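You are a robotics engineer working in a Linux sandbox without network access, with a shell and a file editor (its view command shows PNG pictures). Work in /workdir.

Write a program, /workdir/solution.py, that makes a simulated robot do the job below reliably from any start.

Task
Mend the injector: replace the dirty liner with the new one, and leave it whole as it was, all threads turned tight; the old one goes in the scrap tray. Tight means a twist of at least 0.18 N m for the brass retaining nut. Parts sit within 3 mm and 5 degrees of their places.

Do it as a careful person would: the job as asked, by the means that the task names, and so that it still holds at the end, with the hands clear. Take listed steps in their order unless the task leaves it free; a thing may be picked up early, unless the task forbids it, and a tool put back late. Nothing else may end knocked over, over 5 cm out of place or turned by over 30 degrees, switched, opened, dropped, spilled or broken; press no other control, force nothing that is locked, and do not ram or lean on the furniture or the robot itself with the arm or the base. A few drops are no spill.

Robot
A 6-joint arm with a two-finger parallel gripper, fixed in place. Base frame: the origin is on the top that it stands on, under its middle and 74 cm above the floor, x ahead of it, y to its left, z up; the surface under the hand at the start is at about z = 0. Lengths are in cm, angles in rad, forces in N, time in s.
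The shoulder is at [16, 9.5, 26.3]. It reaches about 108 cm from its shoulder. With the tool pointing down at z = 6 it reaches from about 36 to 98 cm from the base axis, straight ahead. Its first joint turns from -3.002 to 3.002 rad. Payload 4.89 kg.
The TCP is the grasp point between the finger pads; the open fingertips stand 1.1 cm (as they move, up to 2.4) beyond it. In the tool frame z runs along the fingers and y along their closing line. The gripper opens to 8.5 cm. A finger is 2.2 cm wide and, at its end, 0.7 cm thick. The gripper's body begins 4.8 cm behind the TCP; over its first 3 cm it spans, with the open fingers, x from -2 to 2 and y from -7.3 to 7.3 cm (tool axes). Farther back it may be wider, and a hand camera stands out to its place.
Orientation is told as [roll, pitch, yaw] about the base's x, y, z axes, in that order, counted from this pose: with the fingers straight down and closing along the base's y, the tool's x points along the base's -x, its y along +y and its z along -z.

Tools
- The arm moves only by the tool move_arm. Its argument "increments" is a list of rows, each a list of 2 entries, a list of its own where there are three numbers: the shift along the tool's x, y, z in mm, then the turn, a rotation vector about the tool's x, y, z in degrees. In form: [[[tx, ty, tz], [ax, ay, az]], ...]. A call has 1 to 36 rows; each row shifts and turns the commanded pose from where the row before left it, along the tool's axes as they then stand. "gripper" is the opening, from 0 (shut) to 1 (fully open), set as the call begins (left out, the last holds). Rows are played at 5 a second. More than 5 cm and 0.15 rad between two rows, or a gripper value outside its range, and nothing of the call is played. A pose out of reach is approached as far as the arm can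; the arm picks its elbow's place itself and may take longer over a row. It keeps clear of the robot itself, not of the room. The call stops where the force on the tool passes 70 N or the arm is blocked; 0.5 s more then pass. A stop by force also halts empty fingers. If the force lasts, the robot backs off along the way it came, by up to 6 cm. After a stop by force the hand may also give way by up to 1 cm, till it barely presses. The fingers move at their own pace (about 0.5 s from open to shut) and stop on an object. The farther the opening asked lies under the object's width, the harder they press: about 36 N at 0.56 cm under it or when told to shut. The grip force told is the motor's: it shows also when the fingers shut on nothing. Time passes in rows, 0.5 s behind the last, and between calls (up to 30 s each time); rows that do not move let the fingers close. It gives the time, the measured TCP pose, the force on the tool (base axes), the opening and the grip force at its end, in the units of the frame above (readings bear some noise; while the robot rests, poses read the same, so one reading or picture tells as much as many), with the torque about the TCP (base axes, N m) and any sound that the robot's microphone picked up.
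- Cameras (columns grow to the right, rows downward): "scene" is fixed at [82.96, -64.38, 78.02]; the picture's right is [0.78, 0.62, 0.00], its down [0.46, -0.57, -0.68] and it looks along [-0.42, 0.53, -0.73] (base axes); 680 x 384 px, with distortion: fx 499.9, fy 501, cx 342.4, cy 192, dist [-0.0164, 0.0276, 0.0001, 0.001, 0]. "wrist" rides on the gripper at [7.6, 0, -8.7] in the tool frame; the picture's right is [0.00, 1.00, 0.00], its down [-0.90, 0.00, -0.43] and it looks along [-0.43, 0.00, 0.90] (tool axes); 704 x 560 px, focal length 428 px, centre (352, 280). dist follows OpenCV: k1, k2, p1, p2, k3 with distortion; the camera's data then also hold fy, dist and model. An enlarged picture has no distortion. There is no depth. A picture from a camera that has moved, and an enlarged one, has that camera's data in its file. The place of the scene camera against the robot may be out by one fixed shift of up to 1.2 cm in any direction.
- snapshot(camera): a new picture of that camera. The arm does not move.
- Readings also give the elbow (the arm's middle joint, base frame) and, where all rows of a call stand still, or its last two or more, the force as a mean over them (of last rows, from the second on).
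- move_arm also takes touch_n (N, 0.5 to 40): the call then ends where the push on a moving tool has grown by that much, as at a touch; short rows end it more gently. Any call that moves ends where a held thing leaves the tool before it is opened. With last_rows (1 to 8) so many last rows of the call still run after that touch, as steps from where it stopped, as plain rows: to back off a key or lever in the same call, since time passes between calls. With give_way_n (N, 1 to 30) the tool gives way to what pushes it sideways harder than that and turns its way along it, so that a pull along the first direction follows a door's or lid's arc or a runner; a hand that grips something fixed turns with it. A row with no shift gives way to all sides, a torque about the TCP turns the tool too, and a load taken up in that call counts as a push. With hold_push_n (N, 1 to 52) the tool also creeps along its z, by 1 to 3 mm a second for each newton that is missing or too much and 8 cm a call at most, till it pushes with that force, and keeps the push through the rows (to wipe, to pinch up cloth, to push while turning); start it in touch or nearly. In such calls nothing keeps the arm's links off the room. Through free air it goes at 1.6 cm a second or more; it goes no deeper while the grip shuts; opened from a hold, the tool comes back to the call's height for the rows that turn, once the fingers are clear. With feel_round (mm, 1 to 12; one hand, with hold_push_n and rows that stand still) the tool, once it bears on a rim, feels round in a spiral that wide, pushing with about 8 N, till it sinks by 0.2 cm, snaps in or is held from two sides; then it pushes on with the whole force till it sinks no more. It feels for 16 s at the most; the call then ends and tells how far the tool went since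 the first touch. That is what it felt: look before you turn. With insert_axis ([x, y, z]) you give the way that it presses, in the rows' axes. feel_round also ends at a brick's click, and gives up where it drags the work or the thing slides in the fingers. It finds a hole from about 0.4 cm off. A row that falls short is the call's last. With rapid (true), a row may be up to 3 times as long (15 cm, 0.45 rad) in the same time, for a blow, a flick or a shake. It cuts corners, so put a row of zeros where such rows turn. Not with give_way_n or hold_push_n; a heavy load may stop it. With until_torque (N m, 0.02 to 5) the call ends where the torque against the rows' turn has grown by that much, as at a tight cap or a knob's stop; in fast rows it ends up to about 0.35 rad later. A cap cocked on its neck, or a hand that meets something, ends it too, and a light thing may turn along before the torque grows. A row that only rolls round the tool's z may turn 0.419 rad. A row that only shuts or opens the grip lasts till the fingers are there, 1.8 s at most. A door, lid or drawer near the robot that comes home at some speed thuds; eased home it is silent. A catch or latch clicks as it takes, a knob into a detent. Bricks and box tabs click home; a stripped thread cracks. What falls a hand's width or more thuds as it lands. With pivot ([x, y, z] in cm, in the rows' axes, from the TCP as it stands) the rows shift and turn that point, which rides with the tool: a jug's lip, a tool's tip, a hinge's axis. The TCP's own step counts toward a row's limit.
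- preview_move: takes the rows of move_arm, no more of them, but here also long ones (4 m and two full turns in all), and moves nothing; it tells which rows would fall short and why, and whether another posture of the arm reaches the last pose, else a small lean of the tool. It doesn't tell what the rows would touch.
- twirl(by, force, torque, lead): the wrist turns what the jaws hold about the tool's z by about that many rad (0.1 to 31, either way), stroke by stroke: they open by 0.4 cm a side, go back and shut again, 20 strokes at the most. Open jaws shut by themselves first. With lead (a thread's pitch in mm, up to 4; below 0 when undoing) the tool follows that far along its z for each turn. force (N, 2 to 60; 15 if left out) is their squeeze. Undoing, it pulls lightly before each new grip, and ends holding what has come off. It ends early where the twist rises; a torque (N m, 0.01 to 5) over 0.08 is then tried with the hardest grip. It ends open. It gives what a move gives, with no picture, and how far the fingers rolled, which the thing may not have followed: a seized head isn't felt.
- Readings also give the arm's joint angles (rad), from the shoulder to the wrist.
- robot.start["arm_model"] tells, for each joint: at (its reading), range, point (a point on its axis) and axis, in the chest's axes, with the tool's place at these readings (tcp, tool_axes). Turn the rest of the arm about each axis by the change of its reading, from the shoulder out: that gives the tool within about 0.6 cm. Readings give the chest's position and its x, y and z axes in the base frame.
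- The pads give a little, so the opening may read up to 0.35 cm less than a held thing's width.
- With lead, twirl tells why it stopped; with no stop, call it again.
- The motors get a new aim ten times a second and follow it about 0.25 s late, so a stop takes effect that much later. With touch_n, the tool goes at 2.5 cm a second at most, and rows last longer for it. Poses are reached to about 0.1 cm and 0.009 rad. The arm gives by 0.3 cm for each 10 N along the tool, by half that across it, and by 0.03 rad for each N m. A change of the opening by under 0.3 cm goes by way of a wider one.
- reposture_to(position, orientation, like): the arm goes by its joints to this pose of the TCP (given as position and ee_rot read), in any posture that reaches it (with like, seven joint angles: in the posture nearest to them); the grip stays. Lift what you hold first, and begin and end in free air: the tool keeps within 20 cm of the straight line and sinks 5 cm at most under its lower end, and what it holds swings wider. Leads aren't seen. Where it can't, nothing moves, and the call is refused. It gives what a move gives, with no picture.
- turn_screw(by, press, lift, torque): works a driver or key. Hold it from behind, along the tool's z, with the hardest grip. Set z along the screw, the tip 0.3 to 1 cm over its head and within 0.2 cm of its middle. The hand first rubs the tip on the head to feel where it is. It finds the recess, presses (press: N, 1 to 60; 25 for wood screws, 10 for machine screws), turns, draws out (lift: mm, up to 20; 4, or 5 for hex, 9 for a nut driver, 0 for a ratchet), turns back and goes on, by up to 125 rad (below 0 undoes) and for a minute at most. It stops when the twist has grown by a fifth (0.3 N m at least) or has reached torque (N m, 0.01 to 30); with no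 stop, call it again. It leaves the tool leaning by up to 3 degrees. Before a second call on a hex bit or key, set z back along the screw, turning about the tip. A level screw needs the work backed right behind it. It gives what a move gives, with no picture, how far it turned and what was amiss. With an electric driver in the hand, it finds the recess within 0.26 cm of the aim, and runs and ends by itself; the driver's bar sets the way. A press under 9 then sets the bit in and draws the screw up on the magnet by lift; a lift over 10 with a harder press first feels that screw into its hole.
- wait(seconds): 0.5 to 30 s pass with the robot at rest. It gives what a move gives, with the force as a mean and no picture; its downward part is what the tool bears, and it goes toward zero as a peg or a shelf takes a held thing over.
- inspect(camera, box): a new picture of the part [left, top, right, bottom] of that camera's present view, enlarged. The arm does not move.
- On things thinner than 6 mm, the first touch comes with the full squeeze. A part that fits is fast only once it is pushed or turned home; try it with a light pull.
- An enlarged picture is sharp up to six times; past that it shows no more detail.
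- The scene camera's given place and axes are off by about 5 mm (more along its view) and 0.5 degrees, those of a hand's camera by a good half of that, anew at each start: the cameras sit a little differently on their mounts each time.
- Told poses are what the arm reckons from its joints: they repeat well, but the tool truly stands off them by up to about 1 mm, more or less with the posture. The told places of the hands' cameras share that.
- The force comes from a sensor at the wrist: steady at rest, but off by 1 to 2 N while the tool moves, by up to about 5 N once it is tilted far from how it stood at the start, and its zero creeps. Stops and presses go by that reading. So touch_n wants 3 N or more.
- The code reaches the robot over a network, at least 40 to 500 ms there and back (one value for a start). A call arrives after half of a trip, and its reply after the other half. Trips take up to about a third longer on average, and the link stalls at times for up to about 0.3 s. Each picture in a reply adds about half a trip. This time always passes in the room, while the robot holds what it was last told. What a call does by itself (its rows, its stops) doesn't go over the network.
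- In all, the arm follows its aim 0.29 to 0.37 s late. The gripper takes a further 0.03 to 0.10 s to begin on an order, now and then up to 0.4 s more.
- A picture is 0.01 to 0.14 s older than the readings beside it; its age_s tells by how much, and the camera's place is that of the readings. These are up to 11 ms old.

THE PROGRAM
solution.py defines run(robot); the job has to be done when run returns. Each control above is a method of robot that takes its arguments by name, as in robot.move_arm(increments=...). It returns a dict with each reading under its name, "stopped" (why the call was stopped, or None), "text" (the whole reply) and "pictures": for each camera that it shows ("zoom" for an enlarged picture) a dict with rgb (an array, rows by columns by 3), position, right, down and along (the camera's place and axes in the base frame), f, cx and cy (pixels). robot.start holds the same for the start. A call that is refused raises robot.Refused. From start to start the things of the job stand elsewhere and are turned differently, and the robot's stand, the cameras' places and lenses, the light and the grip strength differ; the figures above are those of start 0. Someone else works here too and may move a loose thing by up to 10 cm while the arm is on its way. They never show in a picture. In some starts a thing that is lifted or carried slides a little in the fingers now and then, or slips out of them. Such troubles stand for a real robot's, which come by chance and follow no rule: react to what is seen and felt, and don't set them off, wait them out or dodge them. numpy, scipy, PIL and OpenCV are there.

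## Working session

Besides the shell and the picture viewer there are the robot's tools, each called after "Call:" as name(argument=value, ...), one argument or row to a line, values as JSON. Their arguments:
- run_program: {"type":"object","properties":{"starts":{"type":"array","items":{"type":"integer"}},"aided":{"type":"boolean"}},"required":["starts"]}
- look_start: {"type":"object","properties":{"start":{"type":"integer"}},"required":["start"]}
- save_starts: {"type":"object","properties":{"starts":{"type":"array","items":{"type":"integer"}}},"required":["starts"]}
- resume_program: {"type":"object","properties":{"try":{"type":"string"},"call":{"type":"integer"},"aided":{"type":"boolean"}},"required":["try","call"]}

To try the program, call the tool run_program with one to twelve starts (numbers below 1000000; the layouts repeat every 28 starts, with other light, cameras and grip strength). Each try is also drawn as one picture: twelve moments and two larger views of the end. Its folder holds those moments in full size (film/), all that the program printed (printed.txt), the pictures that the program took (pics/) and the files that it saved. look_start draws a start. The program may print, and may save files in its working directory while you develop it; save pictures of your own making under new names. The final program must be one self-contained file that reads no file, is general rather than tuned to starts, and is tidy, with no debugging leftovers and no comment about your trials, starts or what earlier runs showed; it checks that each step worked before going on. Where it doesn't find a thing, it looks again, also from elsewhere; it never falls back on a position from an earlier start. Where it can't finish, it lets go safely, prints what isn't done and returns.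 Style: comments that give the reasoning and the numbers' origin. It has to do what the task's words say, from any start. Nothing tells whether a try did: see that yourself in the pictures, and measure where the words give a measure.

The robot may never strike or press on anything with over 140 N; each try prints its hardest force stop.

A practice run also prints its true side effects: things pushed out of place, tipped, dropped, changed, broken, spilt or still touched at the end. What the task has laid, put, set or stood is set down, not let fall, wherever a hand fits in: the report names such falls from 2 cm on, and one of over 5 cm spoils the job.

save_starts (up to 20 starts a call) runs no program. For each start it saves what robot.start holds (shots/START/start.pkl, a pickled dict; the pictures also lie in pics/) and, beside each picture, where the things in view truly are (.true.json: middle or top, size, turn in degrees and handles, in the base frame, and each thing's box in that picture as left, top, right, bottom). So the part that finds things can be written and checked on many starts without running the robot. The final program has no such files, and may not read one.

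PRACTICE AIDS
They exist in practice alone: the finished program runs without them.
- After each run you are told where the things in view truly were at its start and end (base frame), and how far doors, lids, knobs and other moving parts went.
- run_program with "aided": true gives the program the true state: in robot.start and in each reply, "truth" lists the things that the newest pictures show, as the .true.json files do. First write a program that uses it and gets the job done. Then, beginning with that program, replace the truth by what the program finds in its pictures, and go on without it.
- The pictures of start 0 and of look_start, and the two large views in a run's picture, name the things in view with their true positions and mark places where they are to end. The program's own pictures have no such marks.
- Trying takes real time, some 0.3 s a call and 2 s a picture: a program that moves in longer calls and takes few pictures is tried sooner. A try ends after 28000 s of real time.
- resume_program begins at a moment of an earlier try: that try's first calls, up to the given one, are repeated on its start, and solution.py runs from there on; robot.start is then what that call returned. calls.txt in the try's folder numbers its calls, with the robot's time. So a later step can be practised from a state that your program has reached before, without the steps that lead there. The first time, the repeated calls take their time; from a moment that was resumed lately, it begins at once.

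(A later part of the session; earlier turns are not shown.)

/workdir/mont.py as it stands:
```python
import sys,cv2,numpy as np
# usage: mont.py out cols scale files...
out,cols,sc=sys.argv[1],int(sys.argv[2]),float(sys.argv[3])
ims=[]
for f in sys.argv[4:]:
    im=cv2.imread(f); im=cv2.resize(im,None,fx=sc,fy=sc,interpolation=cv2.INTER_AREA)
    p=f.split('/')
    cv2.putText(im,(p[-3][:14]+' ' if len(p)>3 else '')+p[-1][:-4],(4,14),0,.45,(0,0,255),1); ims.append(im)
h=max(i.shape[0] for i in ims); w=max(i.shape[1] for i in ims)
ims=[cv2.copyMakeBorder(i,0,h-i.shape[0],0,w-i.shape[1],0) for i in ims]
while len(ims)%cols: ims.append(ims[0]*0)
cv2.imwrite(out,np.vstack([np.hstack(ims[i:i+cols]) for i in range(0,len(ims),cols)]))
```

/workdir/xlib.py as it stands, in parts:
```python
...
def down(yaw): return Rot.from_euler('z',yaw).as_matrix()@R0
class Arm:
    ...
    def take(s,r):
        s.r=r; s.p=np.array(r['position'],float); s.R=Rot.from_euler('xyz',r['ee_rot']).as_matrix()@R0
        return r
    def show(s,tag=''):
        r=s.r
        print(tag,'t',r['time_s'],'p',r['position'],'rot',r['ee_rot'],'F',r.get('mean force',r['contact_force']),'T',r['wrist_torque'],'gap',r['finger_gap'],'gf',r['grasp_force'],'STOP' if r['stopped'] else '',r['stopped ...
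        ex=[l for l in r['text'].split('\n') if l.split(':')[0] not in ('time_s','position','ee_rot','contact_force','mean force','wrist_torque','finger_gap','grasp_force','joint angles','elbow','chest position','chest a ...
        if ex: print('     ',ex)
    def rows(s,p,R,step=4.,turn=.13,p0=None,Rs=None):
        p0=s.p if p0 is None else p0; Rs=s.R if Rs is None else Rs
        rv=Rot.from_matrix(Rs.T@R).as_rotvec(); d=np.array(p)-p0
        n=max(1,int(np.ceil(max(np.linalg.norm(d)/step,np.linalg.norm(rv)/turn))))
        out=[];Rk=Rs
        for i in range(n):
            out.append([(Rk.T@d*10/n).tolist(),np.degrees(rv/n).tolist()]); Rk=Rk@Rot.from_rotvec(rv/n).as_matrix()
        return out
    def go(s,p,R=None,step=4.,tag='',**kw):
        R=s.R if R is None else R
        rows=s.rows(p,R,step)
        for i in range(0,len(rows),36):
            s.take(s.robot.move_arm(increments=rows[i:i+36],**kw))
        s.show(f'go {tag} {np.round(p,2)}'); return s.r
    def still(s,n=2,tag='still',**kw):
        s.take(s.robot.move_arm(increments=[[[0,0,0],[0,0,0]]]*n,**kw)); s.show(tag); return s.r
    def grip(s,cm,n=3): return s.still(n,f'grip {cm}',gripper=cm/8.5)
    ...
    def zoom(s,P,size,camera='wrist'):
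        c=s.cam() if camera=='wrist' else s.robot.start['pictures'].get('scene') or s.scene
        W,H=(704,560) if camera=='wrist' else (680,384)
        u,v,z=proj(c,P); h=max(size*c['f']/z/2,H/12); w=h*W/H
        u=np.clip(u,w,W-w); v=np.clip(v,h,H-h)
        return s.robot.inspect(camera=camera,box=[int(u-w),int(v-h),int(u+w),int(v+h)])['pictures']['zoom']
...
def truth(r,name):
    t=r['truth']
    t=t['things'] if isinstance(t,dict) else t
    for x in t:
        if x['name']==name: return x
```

View /workdir/my/m.jpg

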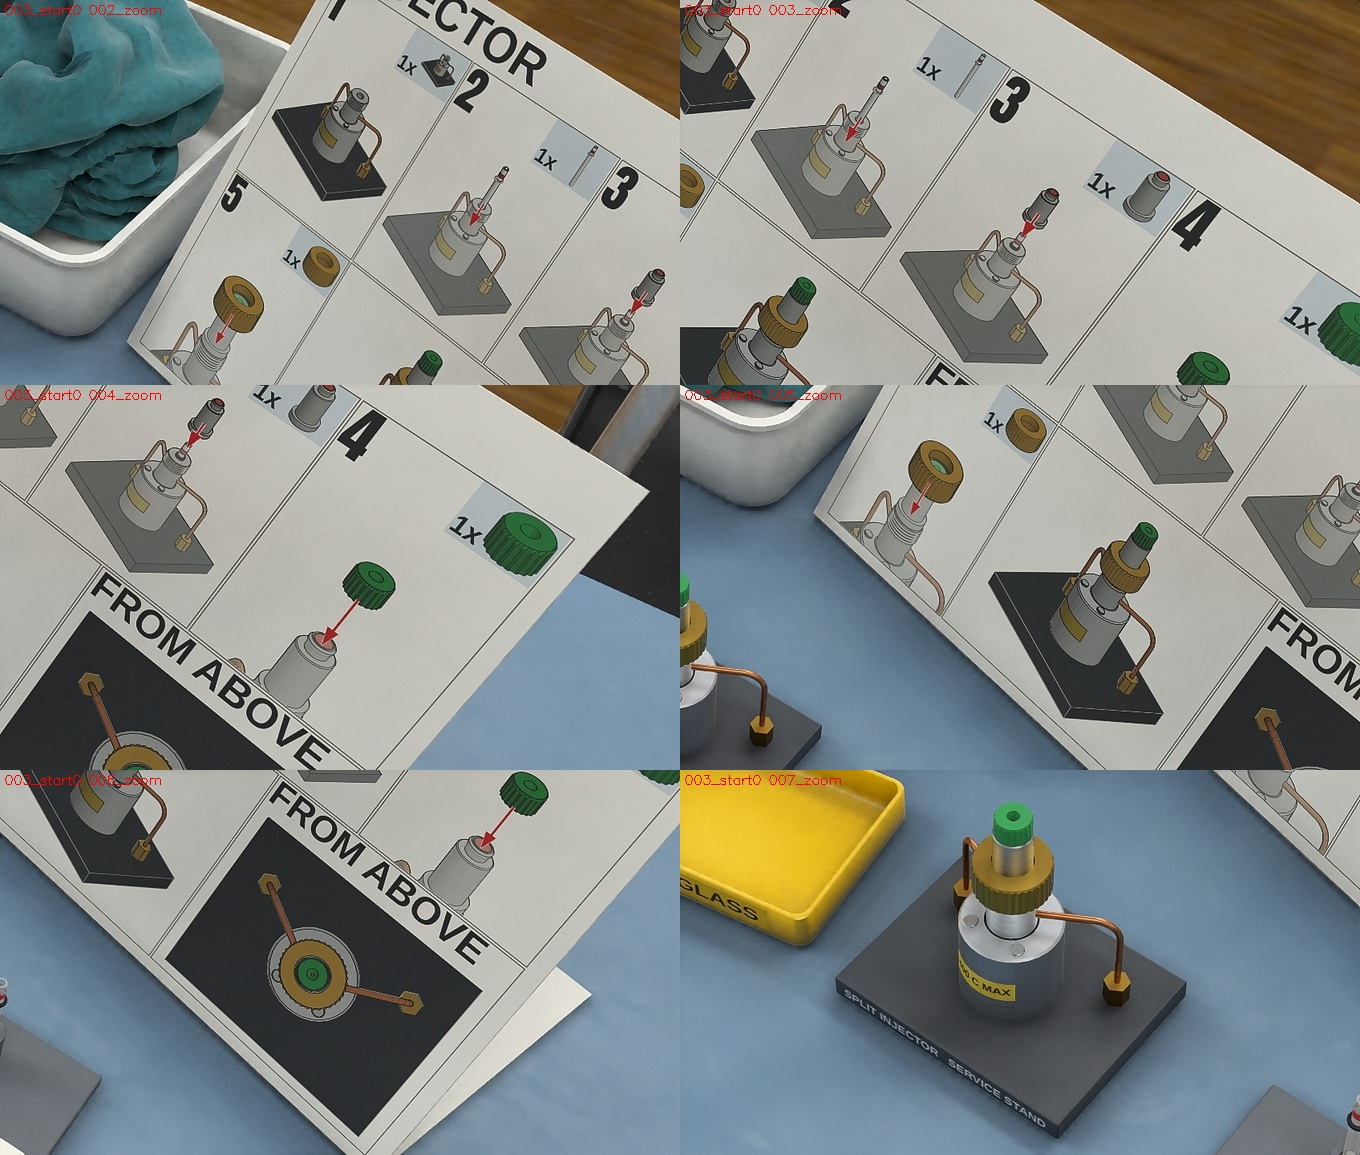

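```bash
cd /workdir; P=runs/004_start0/pics; python3 mont.py my/m.jpg 2 1 $P/003_zoom.png $P/017_wrist.png $P/018_zoom.png $P/021_zoom.png; cat $P/018_zoom.json $P/021_zoom.json $P/003_zoom.json
```

```text
{"position": [48.99, -42.37, 13.77], "right": [-1.0, -0.0001, 0.0002], "down": [0.0002, 0.0823, 0.9966], "along": [-0.0002, 0.9966, -0.0823], "f": 1651.6, "cx": 355.9, "cy": 409.4, "age_s": 0.14}{"position": [67.04, -42.72, 11.78], "right": [-1.0, 0.002, 0.0031], "down": [0.0033, 0.0746, 0.9972], "along": [0.0017, 0.9972, -0.0747], "f": 1654.2, "cx": 352.0, "cy": 562.4, "age_s": 0.127}{"position": [41.46, -19.02, 26.73], "right": [-0.0051, 1.0, 0.0005], "down": [0.9031, 0.0044, 0.4295], "along": [0.4294, 0.0027, -0.9031], "f": 1618.2, "cx": 352.0, "cy": 276.2, "age_s": 0.128}
```

View /workdir/my/m.jpg

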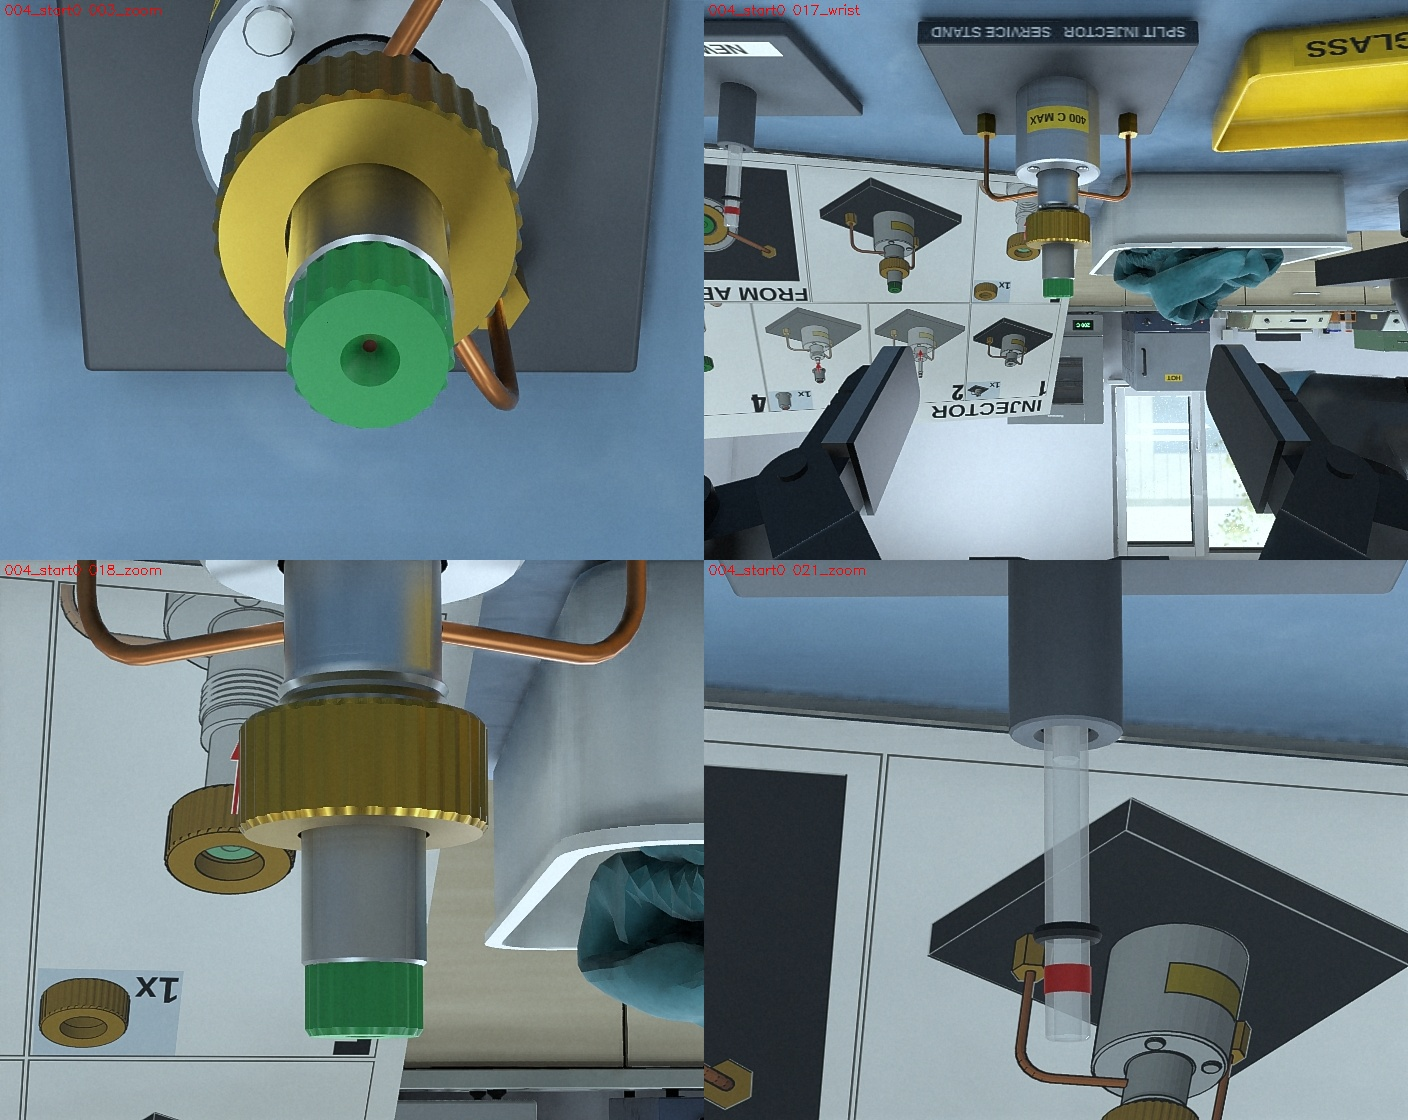

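```bash
cd /workdir; cat > e2.py <<'E'
def run(robot):
    a=Arm(robot); a.scene=robot.start['pictures']['scene']
    I=np.array([49,-19,0.]); L=np.array([67,-19.4,0])
    a.go(I+[0,0,18],down(0),gripper=5.5/8.5); a.go(I+[0,0,10.8],down(0),touch_n=6); a.go(I+[0,0,10.8],down(0))
    a.still(3)
    a.grip(3.7); a.grip(3.3); a.still(3)
    a.zoom(I+[0,0,10],6); a.zoom(I+[0,0,10],6,'scene')
    for k in range(6):
        a.take(robot.twirl(by=-6.28,force=25,torque=1.0,lead=-2)); a.show('twirl')
        r=a.zoom(I+[0,0,10],6,'scene')
        print(truth(robot.snapshot(camera='wrist'),'brass retaining nut'))
        if a.r['finger_gap']<3.7: break
    a.go(a.p+[0,0,1],step=.2,touch_n=8)
    a.zoom(I+[0,0,10],6,'scene')
    a.go(a.p+[0,0,4],step=.4,touch_n=8)
    a.zoom(I+[0,0,12],8,'scene');a.zoom(I+[0,0,12],8)
    print(robot.snapshot(camera='wrist')['truth'])
E
cat xlib.py e2.py > solution.py
```

```text
(no output)
```

Call:
run_program(
  starts=[0],
  aided=true,
)

```text
start 0: the program ran to its end; ended at 140 s after 27 calls; force stops 0; side effects: inj nut is still touched; picture: runs/005_start0/film.png
truly, at the start (base frame, cm): new liner middle [67.0, -19.4, 4.9], turned 0.0 degrees; septum head middle [49.0, -19.0, 10.6], turned 0.0 degrees; green septum cap middle [49.0, -19.0, 12.3], turned 0.0 degrees; brass retaining nut middle [49.0, -19.0, 9.1], turned 0.0 degrees; inj scrap top [32.1, -19.4, 0.4], turned 10.0 degrees; injector stand middle [49.0, -19.0, 4.4], turned 0.0 degrees; scrap tray middle [32.1, -19.4, 1.2], turned 10.0 degrees; liner board middle [67.0, -20.0, 2.2], turned 0.0 degrees; injector leaflet middle [68.6, 2.7, 13.3], turned -16.0 degrees; teal t-shirt middle [30.9, 10.8, 5.4], its own corners (two of the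 hem, then the upper outer ends) [[22.7, 13.8, 0.6], [26.1, 12.0, 0.5], [23.2, 6.0, 3.0], [23.5, 6.1, 0.5]], the middle of its top edge [33.4, 11.2, 9.6], 11% lying open; white laundry tub middle [32.0, 11.0, 3.8], turned 0.0 degrees
truly, at the end (base frame, cm): new liner middle [67.0, -19.4, 4.9], turned 0.0 degrees; septum head middle [48.9, -19.0, 10.6], turned 0.0 degrees; green septum cap middle [48.9, -19.0, 12.3], turned 0.0 degrees; brass retaining nut middle [48.9, -19.0, 15.3], turned 109.0 degrees; inj scrap top [32.1, -19.4, 0.4], turned 10.0 degrees; injector stand middle [48.9, -19.0, 4.4], turned 0.0 degrees; scrap tray middle [32.1, -19.4, 1.2], turned 10.0 degrees; liner board middle [67.0, -20.0, 2.2], turned 0.0 degrees; injector leaflet middle [68.6, 2.7, 13.3], turned -16.0 degrees; teal t-shirt middle [30.9, 10.8, 5.4], its own corners (two of the hem, then the upper outer ends) [[22.7, 13.8, 0.6], [26.1, 12.0, 0.5], [23.2, 6.0, 3.0], [23.5, 6.1, 0.5]], the middle of its top edge [33.4, 11.2, 9.6], 11% lying open; white laundry tub middle [32.0, 11.0, 3.8], turned 0.0 degrees
ap 5.45 gf 0.1  
      ['fingers rolled: -6.283', 'strokes: 4']
{'name': 'brass retaining nut', 'centre': [48.9, -19.0, 9.7], 'size': [3.6, 3.6, 1.6], 'yaw': -1.0, 'tilt': 0, 'foot_top_z': [8.9, 10.5]}
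twirl t 134.4 p [48.91, -18.94, 12.03] rot [-0.002, 0.014, 1.916] F [0.5, -0.2, -0.9] T [0.04, 0.08, -0.01] gap 3.6 gf 35.1 STOP it has come off its thread and is still held
      ['fingers rolled: -1.92', 'strokes: 2', 'stopped: it has come off its thread and is still held']
{'name': 'brass retaining nut', 'centre': [48.9, -19.0, 10.3], 'size': [3.6, 3.6, 1.6], 'yaw': 109.0, 'tilt': 1, 'foot_top_z': [9.4, 11.1]}
go  [ 48.91 -18.94  13.03] t 136.3 p [48.87, -18.92, 13.07] rot [-0.002, 0.014, 1.916] F [0.2, -0.3, -0.7] T [0.04, 0.03, -0.01] gap 3.6 gf 35.8  
go  [ 48.87 -18.92  17.07] t 139.1 p [48.86, -18.93, 17.03] rot [-0.002, 0.014, 1.916] F [-0.2, -0.2, -1.0] T [0.02, -0.03, 0.0] gap 3.6 gf 35.7  
[{'name': 'new liner', 'centre': [67.0, -19.4, 4.9], 'size': [1.0, 1.0, 7.8], 'yaw': 0.0, 'tilt': 0, 'foot_top_z': [1.0, 8.9]}, {'name': 'septum head', 'centre': [48.9, -19.0, 10.6], 'size': [2.3, 2.3, 3.6], 'yaw': 0.0, 'tilt': 0, 'foot_top_z': [8.8, 12.4]}, {'name': 'green septum cap', 'centre': [48.9, -19.0, 12.3], 'size': [1.7, 1.7, 1.0], 'yaw': 0.0, 'tilt': 0, 'foot_top_z': [11.8, 12.8]}, {'name': 'brass retaining nut', 'centre': [48.9, -19.0, 15.3], 'size': [3.6, 3.6, 1.6], 'yaw': 109.0, 'tilt': 1, 'foot_top_z': [14.4, 16.1]}, {'name': 'inj scrap', 'top': [32.1, -19.4, 0.4], 'size': [13.4, 9.4], 'yaw': 10.0}, {'name': 'injector stand', 'centre': [48.9, -19.0, 4.4], 'size': [13.0, 10.0, 8.8], 'yaw': 0.0, 'tilt': 0, 'foot_top_z': [0.0, 8.8]}, {'name': 'scrap tray', 'centre': [32.1, -19.4, 1.2], 'size': [14.0, 10.0, 2.4], 'yaw': 10.0, 'tilt': 0, 'foot_top_z': [0.0, 2.4]}, {'name': 'liner board', 'centre': [67.0, -20.0, 2.2], 'size': [11.0, 8.0, 4.4], 'yaw': 0.0, 'tilt': 0, 'foot_top_z': [0.0, 4.4]}, {'name': 'injector leaflet', 'centre': [68.6, 2.7, 13.3], 'size': [42.0,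 19.3, 26.5], 'yaw': -16.0, 'tilt': 0, 'foot_top_z': [0.0, 26.5]}, {'name': 'teal t-shirt', 'centre': [30.9, 10.8, 5.4], 'corners': [[34.4, -0.2, 2.0], [38.8, 20.2, 6.9], [23.2, 22.3, 1.7], [23.9, 0.9, 1.6]], 'top_z': 15.1, 'own_corners': [[22.7, 13.8, 0.6], [26.1, 12.0, 0.5], [23.2, 6.0, 3.0], [23.5, 6.1, 0.5]], 'lies_open': 0.11, 'neck': [33.4, 11.2, 9.6]}, {'name': 'white laundry tub', 'centre': [32.0, 11.0, 3.8], 'size': [23.0, 28.0, 7.5], 'yaw': 0.0, 'tilt': 0, 'foot_top_z': [0.0, 7.5]}]
```

```bash
cd /workdir; ls runs; head -c 3500 runs/005*/printed.txt
```

```text
003_start0
004_start0
005_start0
go  [ 49. -19.  18.] t 1.5 p [48.99, -18.93, 18.02] rot [0.0, 0.002, -0.005] F [-0.1, -0.4, 0.1] T [0.05, -0.02, 0.02] gap 5.51 gf 0.0  
go  [ 49.  -19.   10.8] t 5.1 p [49.04, -19.02, 10.79] rot [0.0, -0.002, 0.003] F [0.1, -0.1, 0.4] T [0.02, 0.0, 0.02] gap 5.51 gf 0.0  
go  [ 49.  -19.   10.8] t 6.0 p [48.95, -19.08, 10.79] rot [0.0, -0.002, 0.003] F [0.3, 0.0, 0.5] T [0.01, 0.03, 0.01] gap 5.51 gf 0.0  
still t 7.3 p [48.95, -19.08, 10.79] rot [0.0, -0.002, 0.003] F [0.29, 0.12, 0.52] T [0.04, 0.06, 0.02] gap 5.51 gf 0.0  
grip 3.7 t 8.8 p [48.95, -19.08, 10.79] rot [0.0, -0.002, 0.003] F [0.34, 0.13, 0.56] T [-0.02, 0.05, 0.03] gap 3.73 gf 0.0  
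grip 3.3 t 10.3 p [48.95, -19.04, 10.79] rot [0.002, -0.002, 0.003] F [0.05, 0.41, 0.65] T [-0.13, -0.02, 0.03] gap 3.6 gf 14.0  
still t 11.6 p [48.95, -19.04, 10.79] rot [0.002, -0.002, 0.003] F [0.04, -0.01, 0.75] T [-0.04, -0.05, 0.01] gap 3.6 gf 13.6  
twirl t 49.7 p [49.02, -19.01, 10.98] rot [-0.003, 0.0, 0.003] F [0.06, -0.02, 0.3] T [0.03, 0.01, 0.01] gap 5.45 gf 0.0  
      ['fingers rolled: -6.283', 'strokes: 4']
{'name': 'brass retaining nut', 'centre': [49.0, -19.0, 9.3], 'size': [3.6, 3.6, 1.6], 'yaw': 0.0, 'tilt': 0, 'foot_top_z': [8.5, 10.1]}
twirl t 87.8 p [48.9, -18.97, 11.2] rot [-0.012, -0.005, 0.0] F [-0.13, -0.25, 0.05] T [0.06, 0.0, -0.01] gap 5.45 gf 0.1  
      ['fingers rolled: -6.283', 'strokes: 4']
{'name': 'brass retaining nut', 'centre': [48.9, -19.0, 9.5], 'size': [3.6, 3.6, 1.6], 'yaw': 0.0, 'tilt': 0, 'foot_top_z': [8.7, 10.3]}
twirl t 125.9 p [48.92, -18.96, 11.45] rot [-0.014, -0.007, -0.003] F [0.27, 0.14, 0.29] T [0.0, 0.04, 0.0] gap 5.45 gf 0.1  
      ['fingers rolled: -6.283', 'strokes: 4']
{'name': 'brass retaining nut', 'centre': [48.9, -19.0, 9.7], 'size': [3.6, 3.6, 1.6], 'yaw': -1.0, 'tilt': 0, 'foot_top_z': [8.9, 10.5]}
twirl t 134.4 p [48.91, -18.94, 12.03] rot [-0.002, 0.014, 1.916] F [0.5, -0.2, -0.9] T [0.04, 0.08, -0.01] gap 3.6 gf 35.1 STOP it has come off its thread and is still held
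      ['fingers rolled: -1.92', 'strokes: 2', 'stopped: it has come off its thread and is still held']
{'name': 'brass retaining nut', 'centre': [48.9, -19.0, 10.3], 'size': [3.6, 3.6, 1.6], 'yaw': 109.0, 'tilt': 1, 'foot_top_z': [9.4, 11.1]}
go  [ 48.91 -18.94  13.03] t 136.3 p [48.87, -18.92, 13.07] rot [-0.002, 0.014, 1.916] F [0.2, -0.3, -0.7] T [0.04, 0.03, -0.01] gap 3.6 gf 35.8  
go  [ 48.87 -18.92  17.07] t 139.1 p [48.86, -18.93, 17.03] rot [-0.002, 0.014, 1.916] F [-0.2, -0.2, -1.0] T [0.02, -0.03, 0.0] gap 3.6 gf 35.7  
[{'name': 'new liner', 'centre': [67.0, -19.4, 4.9], 'size': [1.0, 1.0, 7.8], 'yaw': 0.0, 'tilt': 0, 'foot_top_z': [1.0, 8.9]}, {'name': 'septum head', 'centre': [48.9, -19.0, 10.6], 'size': [2.3, 2.3, 3.6], 'yaw': 0.0, 'tilt': 0, 'foot_top_z': [8.8, 12.4]}, {'name': 'green septum cap', 'centre': [48.9, -19.0, 12.3], 'size': [1.7, 1.7, 1.0], 'yaw': 0.0, 'tilt': 0, 'foot_top_z': [11.8, 12.8]}, {'name': 'brass retaining nut', 'centre': [48.9, -19.0, 15.3], 'size': [3.6, 3.6, 1.6], 'yaw': 109.0, 'tilt': 1, 'foot_top_z': [14.4, 16.1]}, {'name': 'inj scrap', 'top': [32.1, -19.4, 0.4], 'size': [13.4, 9.4], 'yaw': 10.0}, {'name': 'injector stand', 'centre': [48.9, -19.0, 4.4], 'size': [13.0, 10.0, 8.8], 'yaw': 0.0, 'tilt': 0, 'foot_top_z': [0.0, 8.8]}, {'name': 'scrap tray', 'centre': [32.1, -19.4, 1.2], 'size': [14.0, 10.0, 2.4], 'yaw': 10.0, 'tilt': 0, 'foot_top_z': [0.0, 2.4]}, {'name': 'liner board', 'centre': [67.0, -20.0, 2.2], 'size
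```

```bash
cd /workdir; tail -8 runs/005_start0/calls.txt; cat >> xlib.py <<'E'
def tr(robot,*names):
    r=robot.snapshot(camera='wrist')
    for n in names:
        t=truth(r,n); print('   TRUE',n,t and (t['centre'],t.get('yaw'),t.get('tilt')))
    return r
E
cat > e3.py <<'E'
def run(robot):
    a=Arm(robot); a.scene=robot.snapshot(camera='scene')['pictures']['scene']
    I=np.array([48.9,-19,0.]); L=np.array([67,-19.4,0])
    N=np.array([52,-33,0.]); H=np.array([44,-33,0.])
    a.go(N+[0,0,17],down(0)); a.zoom(a.p+[0,0,-1.5],6)
    a.go(N+[0,0,3.5],down(0)); a.go(N+[0,0,2],down(0),step=.15,touch_n=4)
    a.grip(5.5); a.go(N+[0,0,9],down(0)); a.zoom(N+[0,0,1],6)
    a.go(N+[0,0,18],down(0)); a.go(I+[0,0,18],down(0),gripper=3.5/8.5); a.zoom(I+[0,0,10.5],6)
    a.go(I+[0,0,12.2],down(0)); a.grip(1.5); a.still(2)
    a.go(I+[0,0,15],step=.5,touch_n=8); a.go(I+[0,0,17]); a.zoom(I+[0,0,15],8); a.zoom(I+[0,0,12],10,'scene')
    a.go(H+[0,0,17],down(0)); a.go(H+[0,0,4.5],down(0)); a.go(H+[0,0,2.8],down(0),step=.15,touch_n=4)
    a.grip(3.5); a.go(H+[0,0,11],down(0)); a.zoom(H+[0,0,2],6)
    a.go(H+[0,0,17],down(0)); a.go(I+[0,0,17],down(0)); a.zoom(I+[0,0,9],5)
    r=robot.snapshot(camera='wrist'); print([t for t in r['truth'] if 'liner' in t['name'] or 'sept' in t['name'] or 'nut' in t['name']])
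E
cat xlib.py e3.py > solution.py
```

```text
20 134.5 s inspect
21 134.6 s snapshot
22 136.3 s move_arm
23 136.4 s inspect
24 139.1 s move_arm
25 139.2 s inspect
26 139.3 s inspect
27 139.4 s snapshot
```

Call:
resume_program(
  try="005_start0",
  call=26,
  aided=true,
)

```text
start 0: the program ran to its end; ended at 171 s after 28 calls; force stops 0; side effects: none; picture: runs/006_start0/film.png
truly, at the start (base frame, cm): new liner middle [67.0, -19.4, 4.9], turned 0.0 degrees; septum head middle [49.0, -19.0, 10.6], turned 0.0 degrees; green septum cap middle [49.0, -19.0, 12.3], turned 0.0 degrees; brass retaining nut middle [49.0, -19.0, 9.1], turned 0.0 degrees; inj scrap top [32.1, -19.4, 0.4], turned 10.0 degrees; injector stand middle [49.0, -19.0, 4.4], turned 0.0 degrees; scrap tray middle [32.1, -19.4, 1.2], turned 10.0 degrees; liner board middle [67.0, -20.0, 2.2], turned 0.0 degrees; injector leaflet middle [68.6, 2.7, 13.3], turned -16.0 degrees; teal t-shirt middle [30.9, 10.8, 5.4], its own corners (two of the hem, then the upper outer ends) [[22.7, 13.8, 0.6], [26.1, 12.0, 0.5], [23.2, 6.0, 3.0], [23.5, 6.1, 0.5]], the middle of its top edge [33.4, 11.2, 9.6], 11% lying open; white laundry tub middle [32.0, 11.0, 3.8], turned 0.0 degrees
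truly, at the end (base frame, cm): new liner middle [67.0, -19.4, 4.9], turned 0.0 degrees; septum head middle [44.1, -33.0, 1.8], turned -6.0 degrees; green septum cap middle [44.1, -33.0, 3.5], turned -6.0 degrees; brass retaining nut middle [52.0, -33.0, 0.8], turned -6.0 degrees; dirty liner middle [48.9, -19.0, 6.5], turned 0.0 degrees; inj scrap top [32.1, -19.4, 0.4], turned 10.0 degrees; injector stand middle [48.9, -19.0, 4.4], turned 0.0 degrees; scrap tray middle [32.1, -19.4, 1.2], turned 10.0 degrees; liner board middle [67.0, -20.0, 2.2], turned 0.0 degrees; injector leaflet middle [68.6, 2.7, 13.3], turned -16.0 degrees; teal t-shirt middle [30.9, 10.8, 5.4], its own corners (two of the hem, then the upper outer ends) [[22.7, 13.8, 0.6], [26.1, 12.0, 0.5], [23.2, 6.0, 3.0], [23.5, 6.1, 0.5]], the middle of its top edge [33.4, 11.2, 9.6], 11% lying open; white laundry tub middle [32.0, 11.0, 3.8], turned 0.0 degrees
gap 1.82 gf 13.6  
still t 156.6 p [48.87, -18.93, 12.21] rot [0.002, 0.005, -0.005] F [0.36, -0.15, 0.53] T [0.02, 0.06, 0.03] gap 1.82 gf 13.5  
go  [ 48.9 -19.   15. ] t 158.5 p [48.88, -19.05, 14.98] rot [0.002, 0.005, -0.005] F [0.3, -0.1, -0.9] T [0.01, 0.04, 0.0] gap 1.82 gf 14.3  
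go  [ 48.9 -19.   17. ] t 159.4 p [48.86, -19.02, 17.04] rot [0.0, 0.003, -0.005] F [0.4, 0.2, -0.4] T [-0.04, 0.05, 0.01] gap 1.82 gf 13.5  
go  [ 44. -33.  17.] t 161.1 p [43.94, -33.01, 17.0] rot [0.0, 0.002, -0.005] F [0.3, 0.0, -0.4] T [0.0, 0.05, 0.02] gap 1.82 gf 13.1  
go  [ 44.  -33.    4.5] t 162.6 p [44.09, -32.97, 4.47] rot [0.003, -0.005, 0.003] F [0.3, -0.1, -0.5] T [0.02, 0.04, 0.04] gap 1.82 gf 13.5  
go  [ 44.  -33.    2.8] t 165.1 p [44.09, -32.95, 3.47] rot [0.003, -0.005, 0.003] F [0.3, -0.1, 0.9] T [0.0, -0.01, 0.04] gap 1.82 gf 13.1 STOP stopped in row 10: the force on the tool changed by as much as was asked; the commanded pose now lies on the row's line, as far along as the tool got
      ["stopped in row 10: the force on the tool changed by as much as was asked; the commanded pose now lies on the row's line, as far along as the tool got"]
grip 3.5 t 166.6 p [44.09, -32.95, 3.46] rot [0.003, -0.005, 0.003] F [0.14, -0.32, 0.54] T [0.07, 0.03, 0.04] gap 3.53 gf 0.0  
go  [ 44. -33.  11.] t 167.7 p [43.98, -33.01, 11.04] rot [-0.003, 0.0, 0.003] F [0.2, 0.0, -0.1] T [0.0, 0.02, 0.01] gap 3.53 gf 0.1  
go  [ 44. -33.  17.] t 168.9 p [44.05, -32.95, 17.0] rot [-0.003, 0.0, -0.005] F [0.4, -0.5, 0.0] T [0.06, 0.05, 0.01] gap 3.53 gf 0.1  
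go  [ 48.9 -19.   17. ] t 170.4 p [48.85, -19.02, 17.01] rot [0.004, 0.003, 0.002] F [0.3, -0.5, 0.4] T [0.08, 0.02, 0.03] gap 3.53 gf 0.1  
[{'name': 'new liner', 'centre': [67.0, -19.4, 4.9], 'size': [1.0, 1.0, 7.8], 'yaw': 0.0, 'tilt': 0, 'foot_top_z': [1.0, 8.9]}, {'name': 'septum head', 'centre': [44.1, -33.0, 1.8], 'size': [2.3, 2.3, 3.6], 'yaw': -6.0, 'tilt': 0, 'foot_top_z': [0.0, 3.6]}, {'name': 'green septum cap', 'centre': [44.1, -33.0, 3.5], 'size': [1.7, 1.7, 1.0], 'yaw': -6.0, 'tilt': 0, 'foot_top_z': [3.0, 4.0]}, {'name': 'brass retaining nut', 'centre': [52.0, -33.0, 0.8], 'size': [3.6, 3.6, 1.6], 'yaw': -6.0, 'tilt': 0, 'foot_top_z': [0.0, 1.6]}, {'name': 'dirty liner', 'centre': [48.9, -19.0, 6.5], 'size': [1.0, 1.0, 7.8], 'yaw': 0.0, 'tilt': 0, 'foot_top_z': [2.6, 10.5]}, {'name': 'liner board', 'centre': [67.0, -20.0, 2.2], 'size': [11.0, 8.0, 4.4], 'yaw': 0.0, 'tilt': 0, 'foot_top_z': [0.0, 4.4]}]
```

```bash
cd /workdir; ls runs; ls runs/006*/pics/*.png
```

```text
003_start0
004_start0
005_start0
006_start0
runs/006_start0/pics/033_zoom.png
runs/006_start0/pics/034_scene.png
runs/006_start0/pics/036_zoom.png
runs/006_start0/pics/042_zoom.png
runs/006_start0/pics/045_zoom.png
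runs/006_start0/pics/052_zoom.png
runs/006_start0/pics/053_zoom.png
runs/006_start0/pics/060_zoom.png
runs/006_start0/pics/063_zoom.png
runs/006_start0/pics/064_wrist.png
```

```bash
cd /workdir; P=runs/006_start0/pics; python3 mont.py my/m.jpg 3 .7 $P/036_zoom.png $P/042_zoom.png $P/045_zoom.png $P/052_zoom.png $P/060_zoom.png $P/063_zoom.png; head -8 runs/006*/printed.txt | cut -c1-150
```

```text
go  [ 52. -33.  17.] t 143.2 p [52.02, -33.03, 17.06] rot [-0.004, 0.0, 0.004] F [0.4, 0.0, -0.8] T [-0.02, 0.06, 0.02] gap 3.6 gf 35.6  
go  [ 52.  -33.    3.5] t 144.9 p [52.05, -32.85, 3.48] rot [0.002, 0.005, -0.002] F [-0.2, 0.3, -0.5] T [-0.03, -0.04, 0.03] gap 3.56 gf 35.2  
go  [ 52. -33.   2.] t 147.1 p [52.05, -33.04, 2.62] rot [0.002, 0.004, -0.003] F [0.2, 0.0, 0.7] T [0.04, 0.05, 0.02] gap 3.56 gf 34.6 STOP stopped i
      ["stopped in row 8: the force on the tool changed by as much as was asked; the commanded pose now lies on the row's line, as far along as the to
grip 5.5 t 148.6 p [52.05, -33.05, 2.62] rot [0.002, 0.002, -0.004] F [0.37, 0.02, 0.47] T [0.02, 0.06, 0.02] gap 5.51 gf 0.1  
go  [ 52. -33.   9.] t 149.7 p [51.97, -32.97, 9.02] rot [0.002, -0.009, 0.003] F [0.4, 0.1, -0.1] T [-0.03, 0.04, 0.01] gap 5.51 gf 0.1  
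go  [ 52. -33.  18.] t 151.1 p [52.0, -32.97, 18.0] rot [-0.004, 0.0, 0.003] F [0.5, -0.2, 0.2] T [0.02, 0.05, 0.0] gap 5.51 gf 0.1  
go  [ 48.9 -19.   18. ] t 152.6 p [49.0, -19.05, 18.01] rot [0.002, 0.005, 0.004] F [0.7, -0.3, 0.2] T [0.05, 0.06, 0.02] gap 3.53 gf 0.0  
```

View /workdir/my/m.jpg

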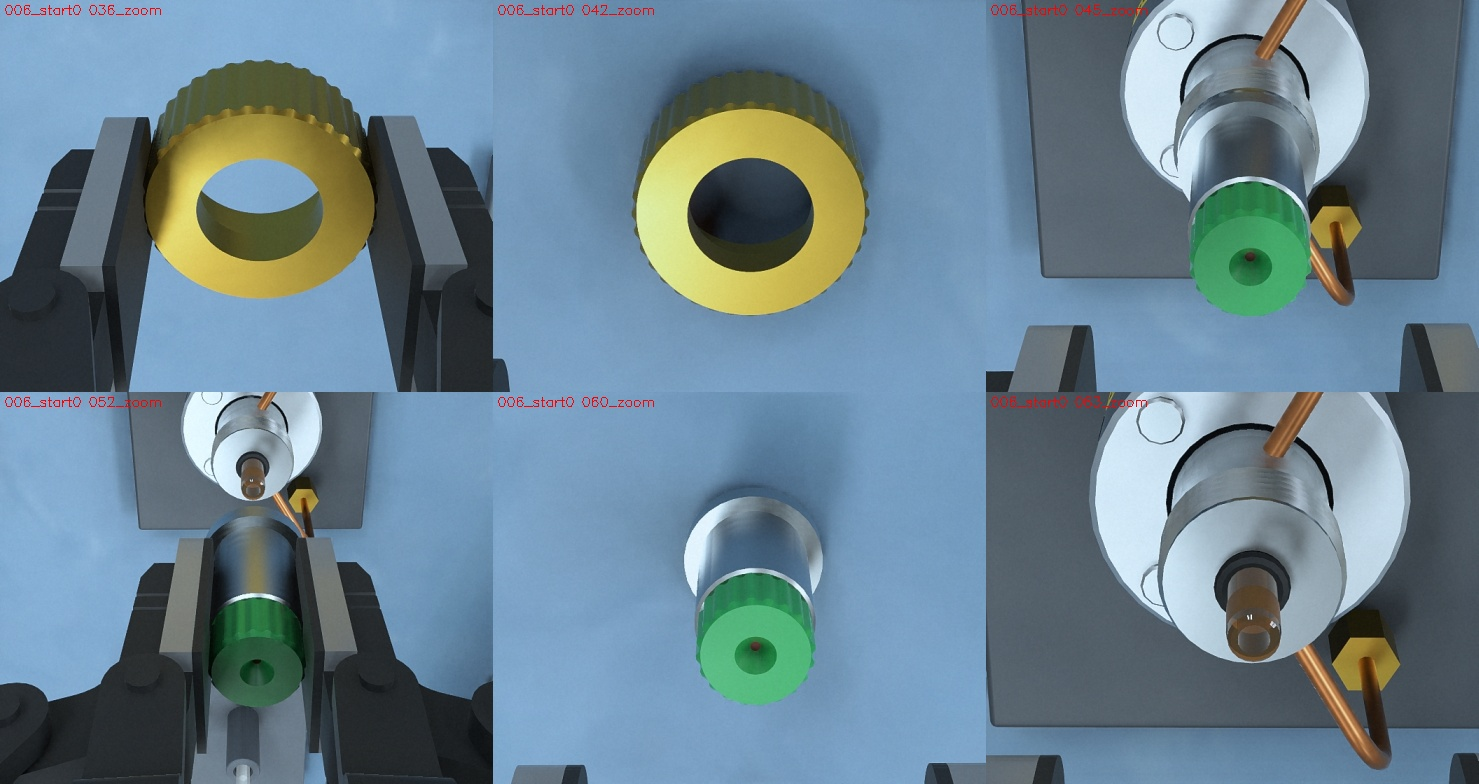

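```bash
cd /workdir; tail -3 runs/006_start0/calls.txt; sed -i "s/        if ex: print('     ',ex)/        ex=[l for l in ex if l!=r['stopped'] and not l.startswith('stopped')]\n        if ex: print('     ',ex)/; s/r\['stopped'\] or '')/(r['stopped'] or '')[:70])/" xlib.py
cat > e4.py <<'E'
def run(robot):
    a=Arm(robot); a.scene=robot.snapshot(camera='scene')['pictures']['scene']
    I=np.array([48.9,-19,0.]); L=np.array([67,-19.4,0]); T=np.array([32.1,-19.4,.4])
    N=np.array([52,-33,0.]); H=np.array([44.1,-33,0.])
    a.go(I+[0,0,11.6],down(0),gripper=2/8.5); a.go(I+[0,0,11.6],down(0)); a.grip(.3); a.still(2)
    for z in (11.8,12.1,12.6,14,17,20): a.go(I+[0,0,z],step=.4)
    a.zoom(a.p+[0,0,-5],10); a.zoom(a.p+[0,0,-5],12,'scene'); tr(robot,'dirty liner')
    a.go(I+[4,0,20]); a.zoom(I+[0,0,8.8],3)
    a.go(T+[0,0,20],down(np.pi/2))
    R=down(np.pi/2)@Rot.from_euler('y',60,degrees=True).as_matrix()
    print(R[:,2],R[:,0])
    if R[2,0]<0: R=down(np.pi/2)@Rot.from_euler('y',-60,degrees=True).as_matrix()
    tip=T+[0,3.5,0]
    print(robot.preview_move(increments=a.rows(tip+[0,0,4]-9*R[:,2],R))['text'])
    a.go(tip+[0,0,4]-9*R[:,2],R); a.go(tip+[0,0,.5]-9*R[:,2],R); tr(robot,'dirty liner'); a.zoom(T,16,'scene')
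    a.grip(2); tr(robot,'dirty liner'); a.zoom(T,16,'scene')
    a.go(a.p+[0,0,10]); a.go(T+[0,0,20],down(0))
    a.go(L+[0,0,16],down(0)); a.zoom(L+[0,0,8],5)
    a.go(L+[0,0,10],down(0)); a.go(L+[0,0,10],down(0)); a.grip(.3); a.zoom(a.p+[0,0,-2],5)
    a.go(L+[0,0,15],step=.6); a.go(L+[0,0,19.5]); a.zoom(a.p+[0,0,-5],10); tr(robot,'new liner')
    a.go(I+[0,0,19]);a.go(I+[0,0,18.3],down(0)); a.zoom(I+[0,0,9],3); tr(robot,'new liner')
E
cat xlib.py e4.py > solution.py
```

```text
52 170.4 s move_arm
53 170.5 s inspect
54 170.6 s snapshot
```

Call:
resume_program(
  try="006_start0",
  call=54,
  aided=true,
)

```text
start 0: the program ran to its end; ended at 211 s after 41 calls; force stops 0; side effects: inj liner is still touched; inj liner old was dropped, not set down; picture: runs/007_start0/film.png
truly, at the start (base frame, cm): new liner middle [67.0, -19.4, 4.9], turned 0.0 degrees; septum head middle [49.0, -19.0, 10.6], turned 0.0 degrees; green septum cap middle [49.0, -19.0, 12.3], turned 0.0 degrees; brass retaining nut middle [49.0, -19.0, 9.1], turned 0.0 degrees; inj scrap top [32.1, -19.4, 0.4], turned 10.0 degrees; injector stand middle [49.0, -19.0, 4.4], turned 0.0 degrees; scrap tray middle [32.1, -19.4, 1.2], turned 10.0 degrees; liner board middle [67.0, -20.0, 2.2], turned 0.0 degrees; injector leaflet middle [68.6, 2.7, 13.3], turned -16.0 degrees; teal t-shirt middle [30.9, 10.8, 5.4], its own corners (two of the hem, then the upper outer ends) [[22.7, 13.8, 0.6], [26.1, 12.0, 0.5], [23.2, 6.0, 3.0], [23.5, 6.1, 0.5]], the middle of its top edge [33.4, 11.2, 9.6], 11% lying open; white laundry tub middle [32.0, 11.0, 3.8], turned 0.0 degrees
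truly, at the end (base frame, cm): new liner middle [48.9, -19.0, 13.3], turned -1.0 degrees; septum head middle [44.1, -32.9, 1.8], turned 0.0 degrees; green septum cap middle [44.1, -32.9, 3.5], turned 0.0 degrees; brass retaining nut middle [52.0, -33.0, 0.8], turned -1.0 degrees; dirty liner middle [32.2, -16.5, 2.0], turned 71.0 degrees; inj scrap top [32.1, -19.4, 0.4], turned 10.0 degrees; injector stand middle [48.9, -19.0, 4.4], turned 0.0 degrees; scrap tray middle [32.1, -19.4, 1.2], turned 10.0 degrees; liner board middle [67.0, -20.0, 2.2], turned 0.0 degrees; injector leaflet middle [68.6, 2.7, 13.3], turned -16.0 degrees; teal t-shirt middle [30.9, 10.8, 5.4], its own corners (two of the hem, then the upper outer ends) [[22.7, 13.8, 0.6], [26.1, 12.0, 0.5], [23.2, 6.0, 3.0], [23.5, 6.1, 0.5]], the middle of its top edge [33.4, 11.2, 9.6], 11% lying open; white laundry tub middle [32.0, 11.0, 3.8], turned 0.0 degrees
00000000e-01  8.66025404e-01]
would fall short: row 5, 6, 7, 8, 9 (row 5: the arm would meet the robot's body; short by 1.4 cm and 0.087 rad; another posture of the arm reaches the last pose)
go  [32.1  -8.11  8.9 ] t 190.9 p [32.01, -14.1, 15.01] rot [0.002, 0.49, 1.568] F [-0.2, 0.1, 0.2] T [-0.01, -0.08, -0.02] gap 0.63 gf 34.9  
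      ["out of reach, approached as far as the arm can: row 5 (row 5: the arm would meet the robot's body; short by 1.4 cm and 0.087 rad)"]
go  [32.1  -8.11  5.4 ] t 191.8 p [32.02, -14.1, 15.01] rot [0.002, 0.488, 1.569] F [-0.6, 0.4, 0.2] T [-0.06, -0.13, 0.01] gap 0.63 gf 34.9  
      ["out of reach, approached as far as the arm can: row 1 (row 1: the arm would meet the robot's body; short by 2.3 cm and 0.105 rad)"]
   TRUE dirty liner ([32.0, -16.5, 10.6], 61.0, 28)
grip 2 t 193.5 p [32.02, -14.1, 15.01] rot [0.002, 0.488, 1.569] F [-0.55, 0.15, 0.37] T [-0.01, -0.13, 0.03] gap 2.01 gf 0.2  
   TRUE dirty liner ([32.2, -16.5, 2.0], 71.0, 70)
go  [ 32.02 -14.1   25.01] t 195.0 p [31.99, -14.05, 24.99] rot [0.0, 0.488, 1.569] F [-0.5, 0.4, 0.3] T [-0.05, -0.12, -0.02] gap 2.01 gf 0.2  
go  [ 32.1 -19.4  20.4] t 198.3 p [32.15, -19.51, 20.35] rot [-0.003, 0.0, 0.002] F [0.1, 0.2, 0.2] T [-0.03, 0.02, 0.01] gap 2.01 gf 0.0  
go  [ 67.  -19.4  16. ] t 200.8 p [66.99, -19.34, 16.09] rot [-0.002, 0.004, 0.004] F [0.1, -0.1, 0.1] T [0.0, 0.01, 0.02] gap 2.01 gf 0.0  
go  [ 67.  -19.4  10. ] t 202.0 p [67.07, -19.39, 10.04] rot [0.004, -0.007, -0.005] F [0.2, -0.5, 0.1] T [0.08, 0.0, 0.02] gap 2.01 gf 0.1  
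go  [ 67.  -19.4  10. ] t 202.9 p [66.97, -19.44, 9.96] rot [-0.004, -0.002, 0.004] F [-0.1, -0.2, 0.6] T [0.02, -0.01, 0.02] gap 2.01 gf 0.1  
grip 0.3 t 204.6 p [66.97, -19.44, 9.97] rot [-0.004, -0.002, 0.004] F [0.15, -0.17, 0.55] T [0.03, 0.03, 0.02] gap 0.63 gf 34.4  
go  [ 67.  -19.4  15. ] t 207.2 p [66.95, -19.43, 15.07] rot [-0.004, -0.002, 0.004] F [0.4, 0.0, -0.2] T [-0.01, 0.05, 0.0] gap 0.63 gf 34.4  
go  [ 67.  -19.4  19.5] t 208.3 p [66.99, -19.36, 19.4] rot [-0.004, -0.002, 0.004] F [0.2, -0.5, 0.2] T [0.08, 0.03, 0.0] gap 0.63 gf 34.3  
   TRUE new liner ([67.0, -19.3, 14.4], 0.0, 0)
go  [ 48.9 -19.   19. ] t 210.3 p [48.93, -18.94, 19.15] rot [-0.002, 0.0, 0.004] F [0.4, 0.3, 0.5] T [-0.03, 0.07, 0.02] gap 0.63 gf 33.9  
go  [ 48.9 -19.   18.3] t 211.2 p [48.86, -19.01, 18.29] rot [-0.002, 0.005, -0.005] F [0.4, -0.2, 0.2] T [0.03, 0.05, 0.02] gap 0.63 gf 34.8  
   TRUE new liner ([48.9, -19.0, 13.3], -1.0, 0)
```

```bash
cd /workdir; ls runs/007*/pics/*.png; head -22 runs/007*/printed.txt | cut -c1-170
```

```text
runs/007_start0/pics/066_wrist.png
runs/007_start0/pics/067_scene.png
runs/007_start0/pics/079_zoom.png
runs/007_start0/pics/080_zoom.png
runs/007_start0/pics/081_wrist.png
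runs/007_start0/pics/083_zoom.png
runs/007_start0/pics/089_wrist.png
runs/007_start0/pics/090_zoom.png
runs/007_start0/pics/092_wrist.png
runs/007_start0/pics/093_zoom.png
runs/007_start0/pics/098_zoom.png
runs/007_start0/pics/102_zoom.png
runs/007_start0/pics/105_zoom.png
runs/007_start0/pics/106_wrist.png
runs/007_start0/pics/109_zoom.png
runs/007_start0/pics/110_wrist.png
go  [ 48.9 -19.   11.6] t 171.8 p [48.91, -19.0, 11.61] rot [-0.002, 0.0, -0.003] F [-0.1, -0.3, 0.3] T [0.03, -0.03, 0.04] gap 2.05 gf 0.0  
go  [ 48.9 -19.   11.6] t 172.7 p [48.91, -18.99, 11.6] rot [-0.004, -0.002, 0.005] F [-0.2, -0.2, 0.6] T [0.02, -0.04, 0.04] gap 2.05 gf 0.2  
grip 0.3 t 174.2 p [48.91, -18.99, 11.61] rot [-0.004, -0.002, 0.005] F [-0.07, -0.38, 0.61] T [0.05, -0.02, 0.03] gap 0.63 gf 34.1  
still t 175.3 p [48.91, -18.99, 11.61] rot [-0.004, -0.002, 0.005] F [0.02, -0.45, 0.52] T [0.03, 0.01, 0.04] gap 0.63 gf 34.1  
go  [ 48.9 -19.   11.8] t 176.2 p [48.94, -19.0, 11.83] rot [-0.004, -0.002, 0.005] F [0.0, -0.1, 0.3] T [0.0, 0.0, 0.02] gap 0.63 gf 34.8  
go  [ 48.9 -19.   12.1] t 177.1 p [48.91, -18.93, 12.02] rot [-0.004, -0.002, 0.005] F [1.0, -1.2, 0.2] T [-0.01, -0.01, 0.01] gap 0.63 gf 34.5  
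go  [ 48.9 -19.   12.6] t 178.2 p [48.86, -18.98, 12.54] rot [-0.002, -0.005, 0.005] F [2.5, -0.8, -0.3] T [0.08, -0.04, -0.01] gap 0.63 gf 34.6  
go  [ 48.9 -19.   14. ] t 179.7 p [48.88, -19.04, 14.08] rot [0.0, -0.004, 0.005] F [1.6, 1.4, -0.5] T [0.14, -0.09, 0.01] gap 0.63 gf 34.8  
go  [ 48.9 -19.   17. ] t 182.0 p [48.87, -19.05, 16.96] rot [0.002, -0.003, 0.005] F [-0.1, 0.0, -0.4] T [-0.01, -0.02, 0.0] gap 0.63 gf 34.1  
go  [ 48.9 -19.   20. ] t 184.3 p [48.87, -19.03, 20.0] rot [0.002, -0.003, 0.005] F [-0.1, -0.2, 0.1] T [0.03, -0.03, 0.01] gap 0.63 gf 34.8  
   TRUE dirty liner ([48.8, -19.0, 14.9], 0.0, 0)
go  [ 52.9 -19.   20. ] t 185.7 p [52.97, -19.02, 19.97] rot [0.002, 0.0, 0.005] F [-0.1, 0.0, 0.6] T [-0.02, 0.0, 0.02] gap 0.63 gf 34.4  
go  [ 32.1 -19.4  20.4] t 189.1 p [32.02, -19.35, 20.3] rot [-0.006, -0.002, 1.569] F [0.2, 0.1, 0.3] T [-0.01, 0.01, 0.03] gap 0.63 gf 34.5  
[-1.92296269e-16 -8.66025404e-01 -5.00000000e-01] [-1.11022302e-16 -5.00000000e-01  8.66025404e-01]
would fall short: row 5, 6, 7, 8, 9 (row 5: the arm would meet the robot's body; short by 1.4 cm and 0.087 rad; another posture of the arm reaches the last pose)
go  [32.1  -8.11  8.9 ] t 190.9 p [32.01, -14.1, 15.01] rot [0.002, 0.49, 1.568] F [-0.2, 0.1, 0.2] T [-0.01, -0.08, -0.02] gap 0.63 gf 34.9  
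      ["out of reach, approached as far as the arm can: row 5 (row 5: the arm would meet the robot's body; short by 1.4 cm and 0.087 rad)"]
go  [32.1  -8.11  5.4 ] t 191.8 p [32.02, -14.1, 15.01] rot [0.002, 0.488, 1.569] F [-0.6, 0.4, 0.2] T [-0.06, -0.13, 0.01] gap 0.63 gf 34.9  
      ["out of reach, approached as far as the arm can: row 1 (row 1: the arm would meet the robot's body; short by 2.3 cm and 0.105 rad)"]
   TRUE dirty liner ([32.0, -16.5, 10.6], 61.0, 28)
grip 2 t 193.5 p [32.02, -14.1, 15.01] rot [0.002, 0.488, 1.569] F [-0.55, 0.15, 0.37] T [-0.01, -0.13, 0.03] gap 2.01 gf 0.2  
   TRUE dirty liner ([32.2, -16.5, 2.0], 71.0, 70)
```

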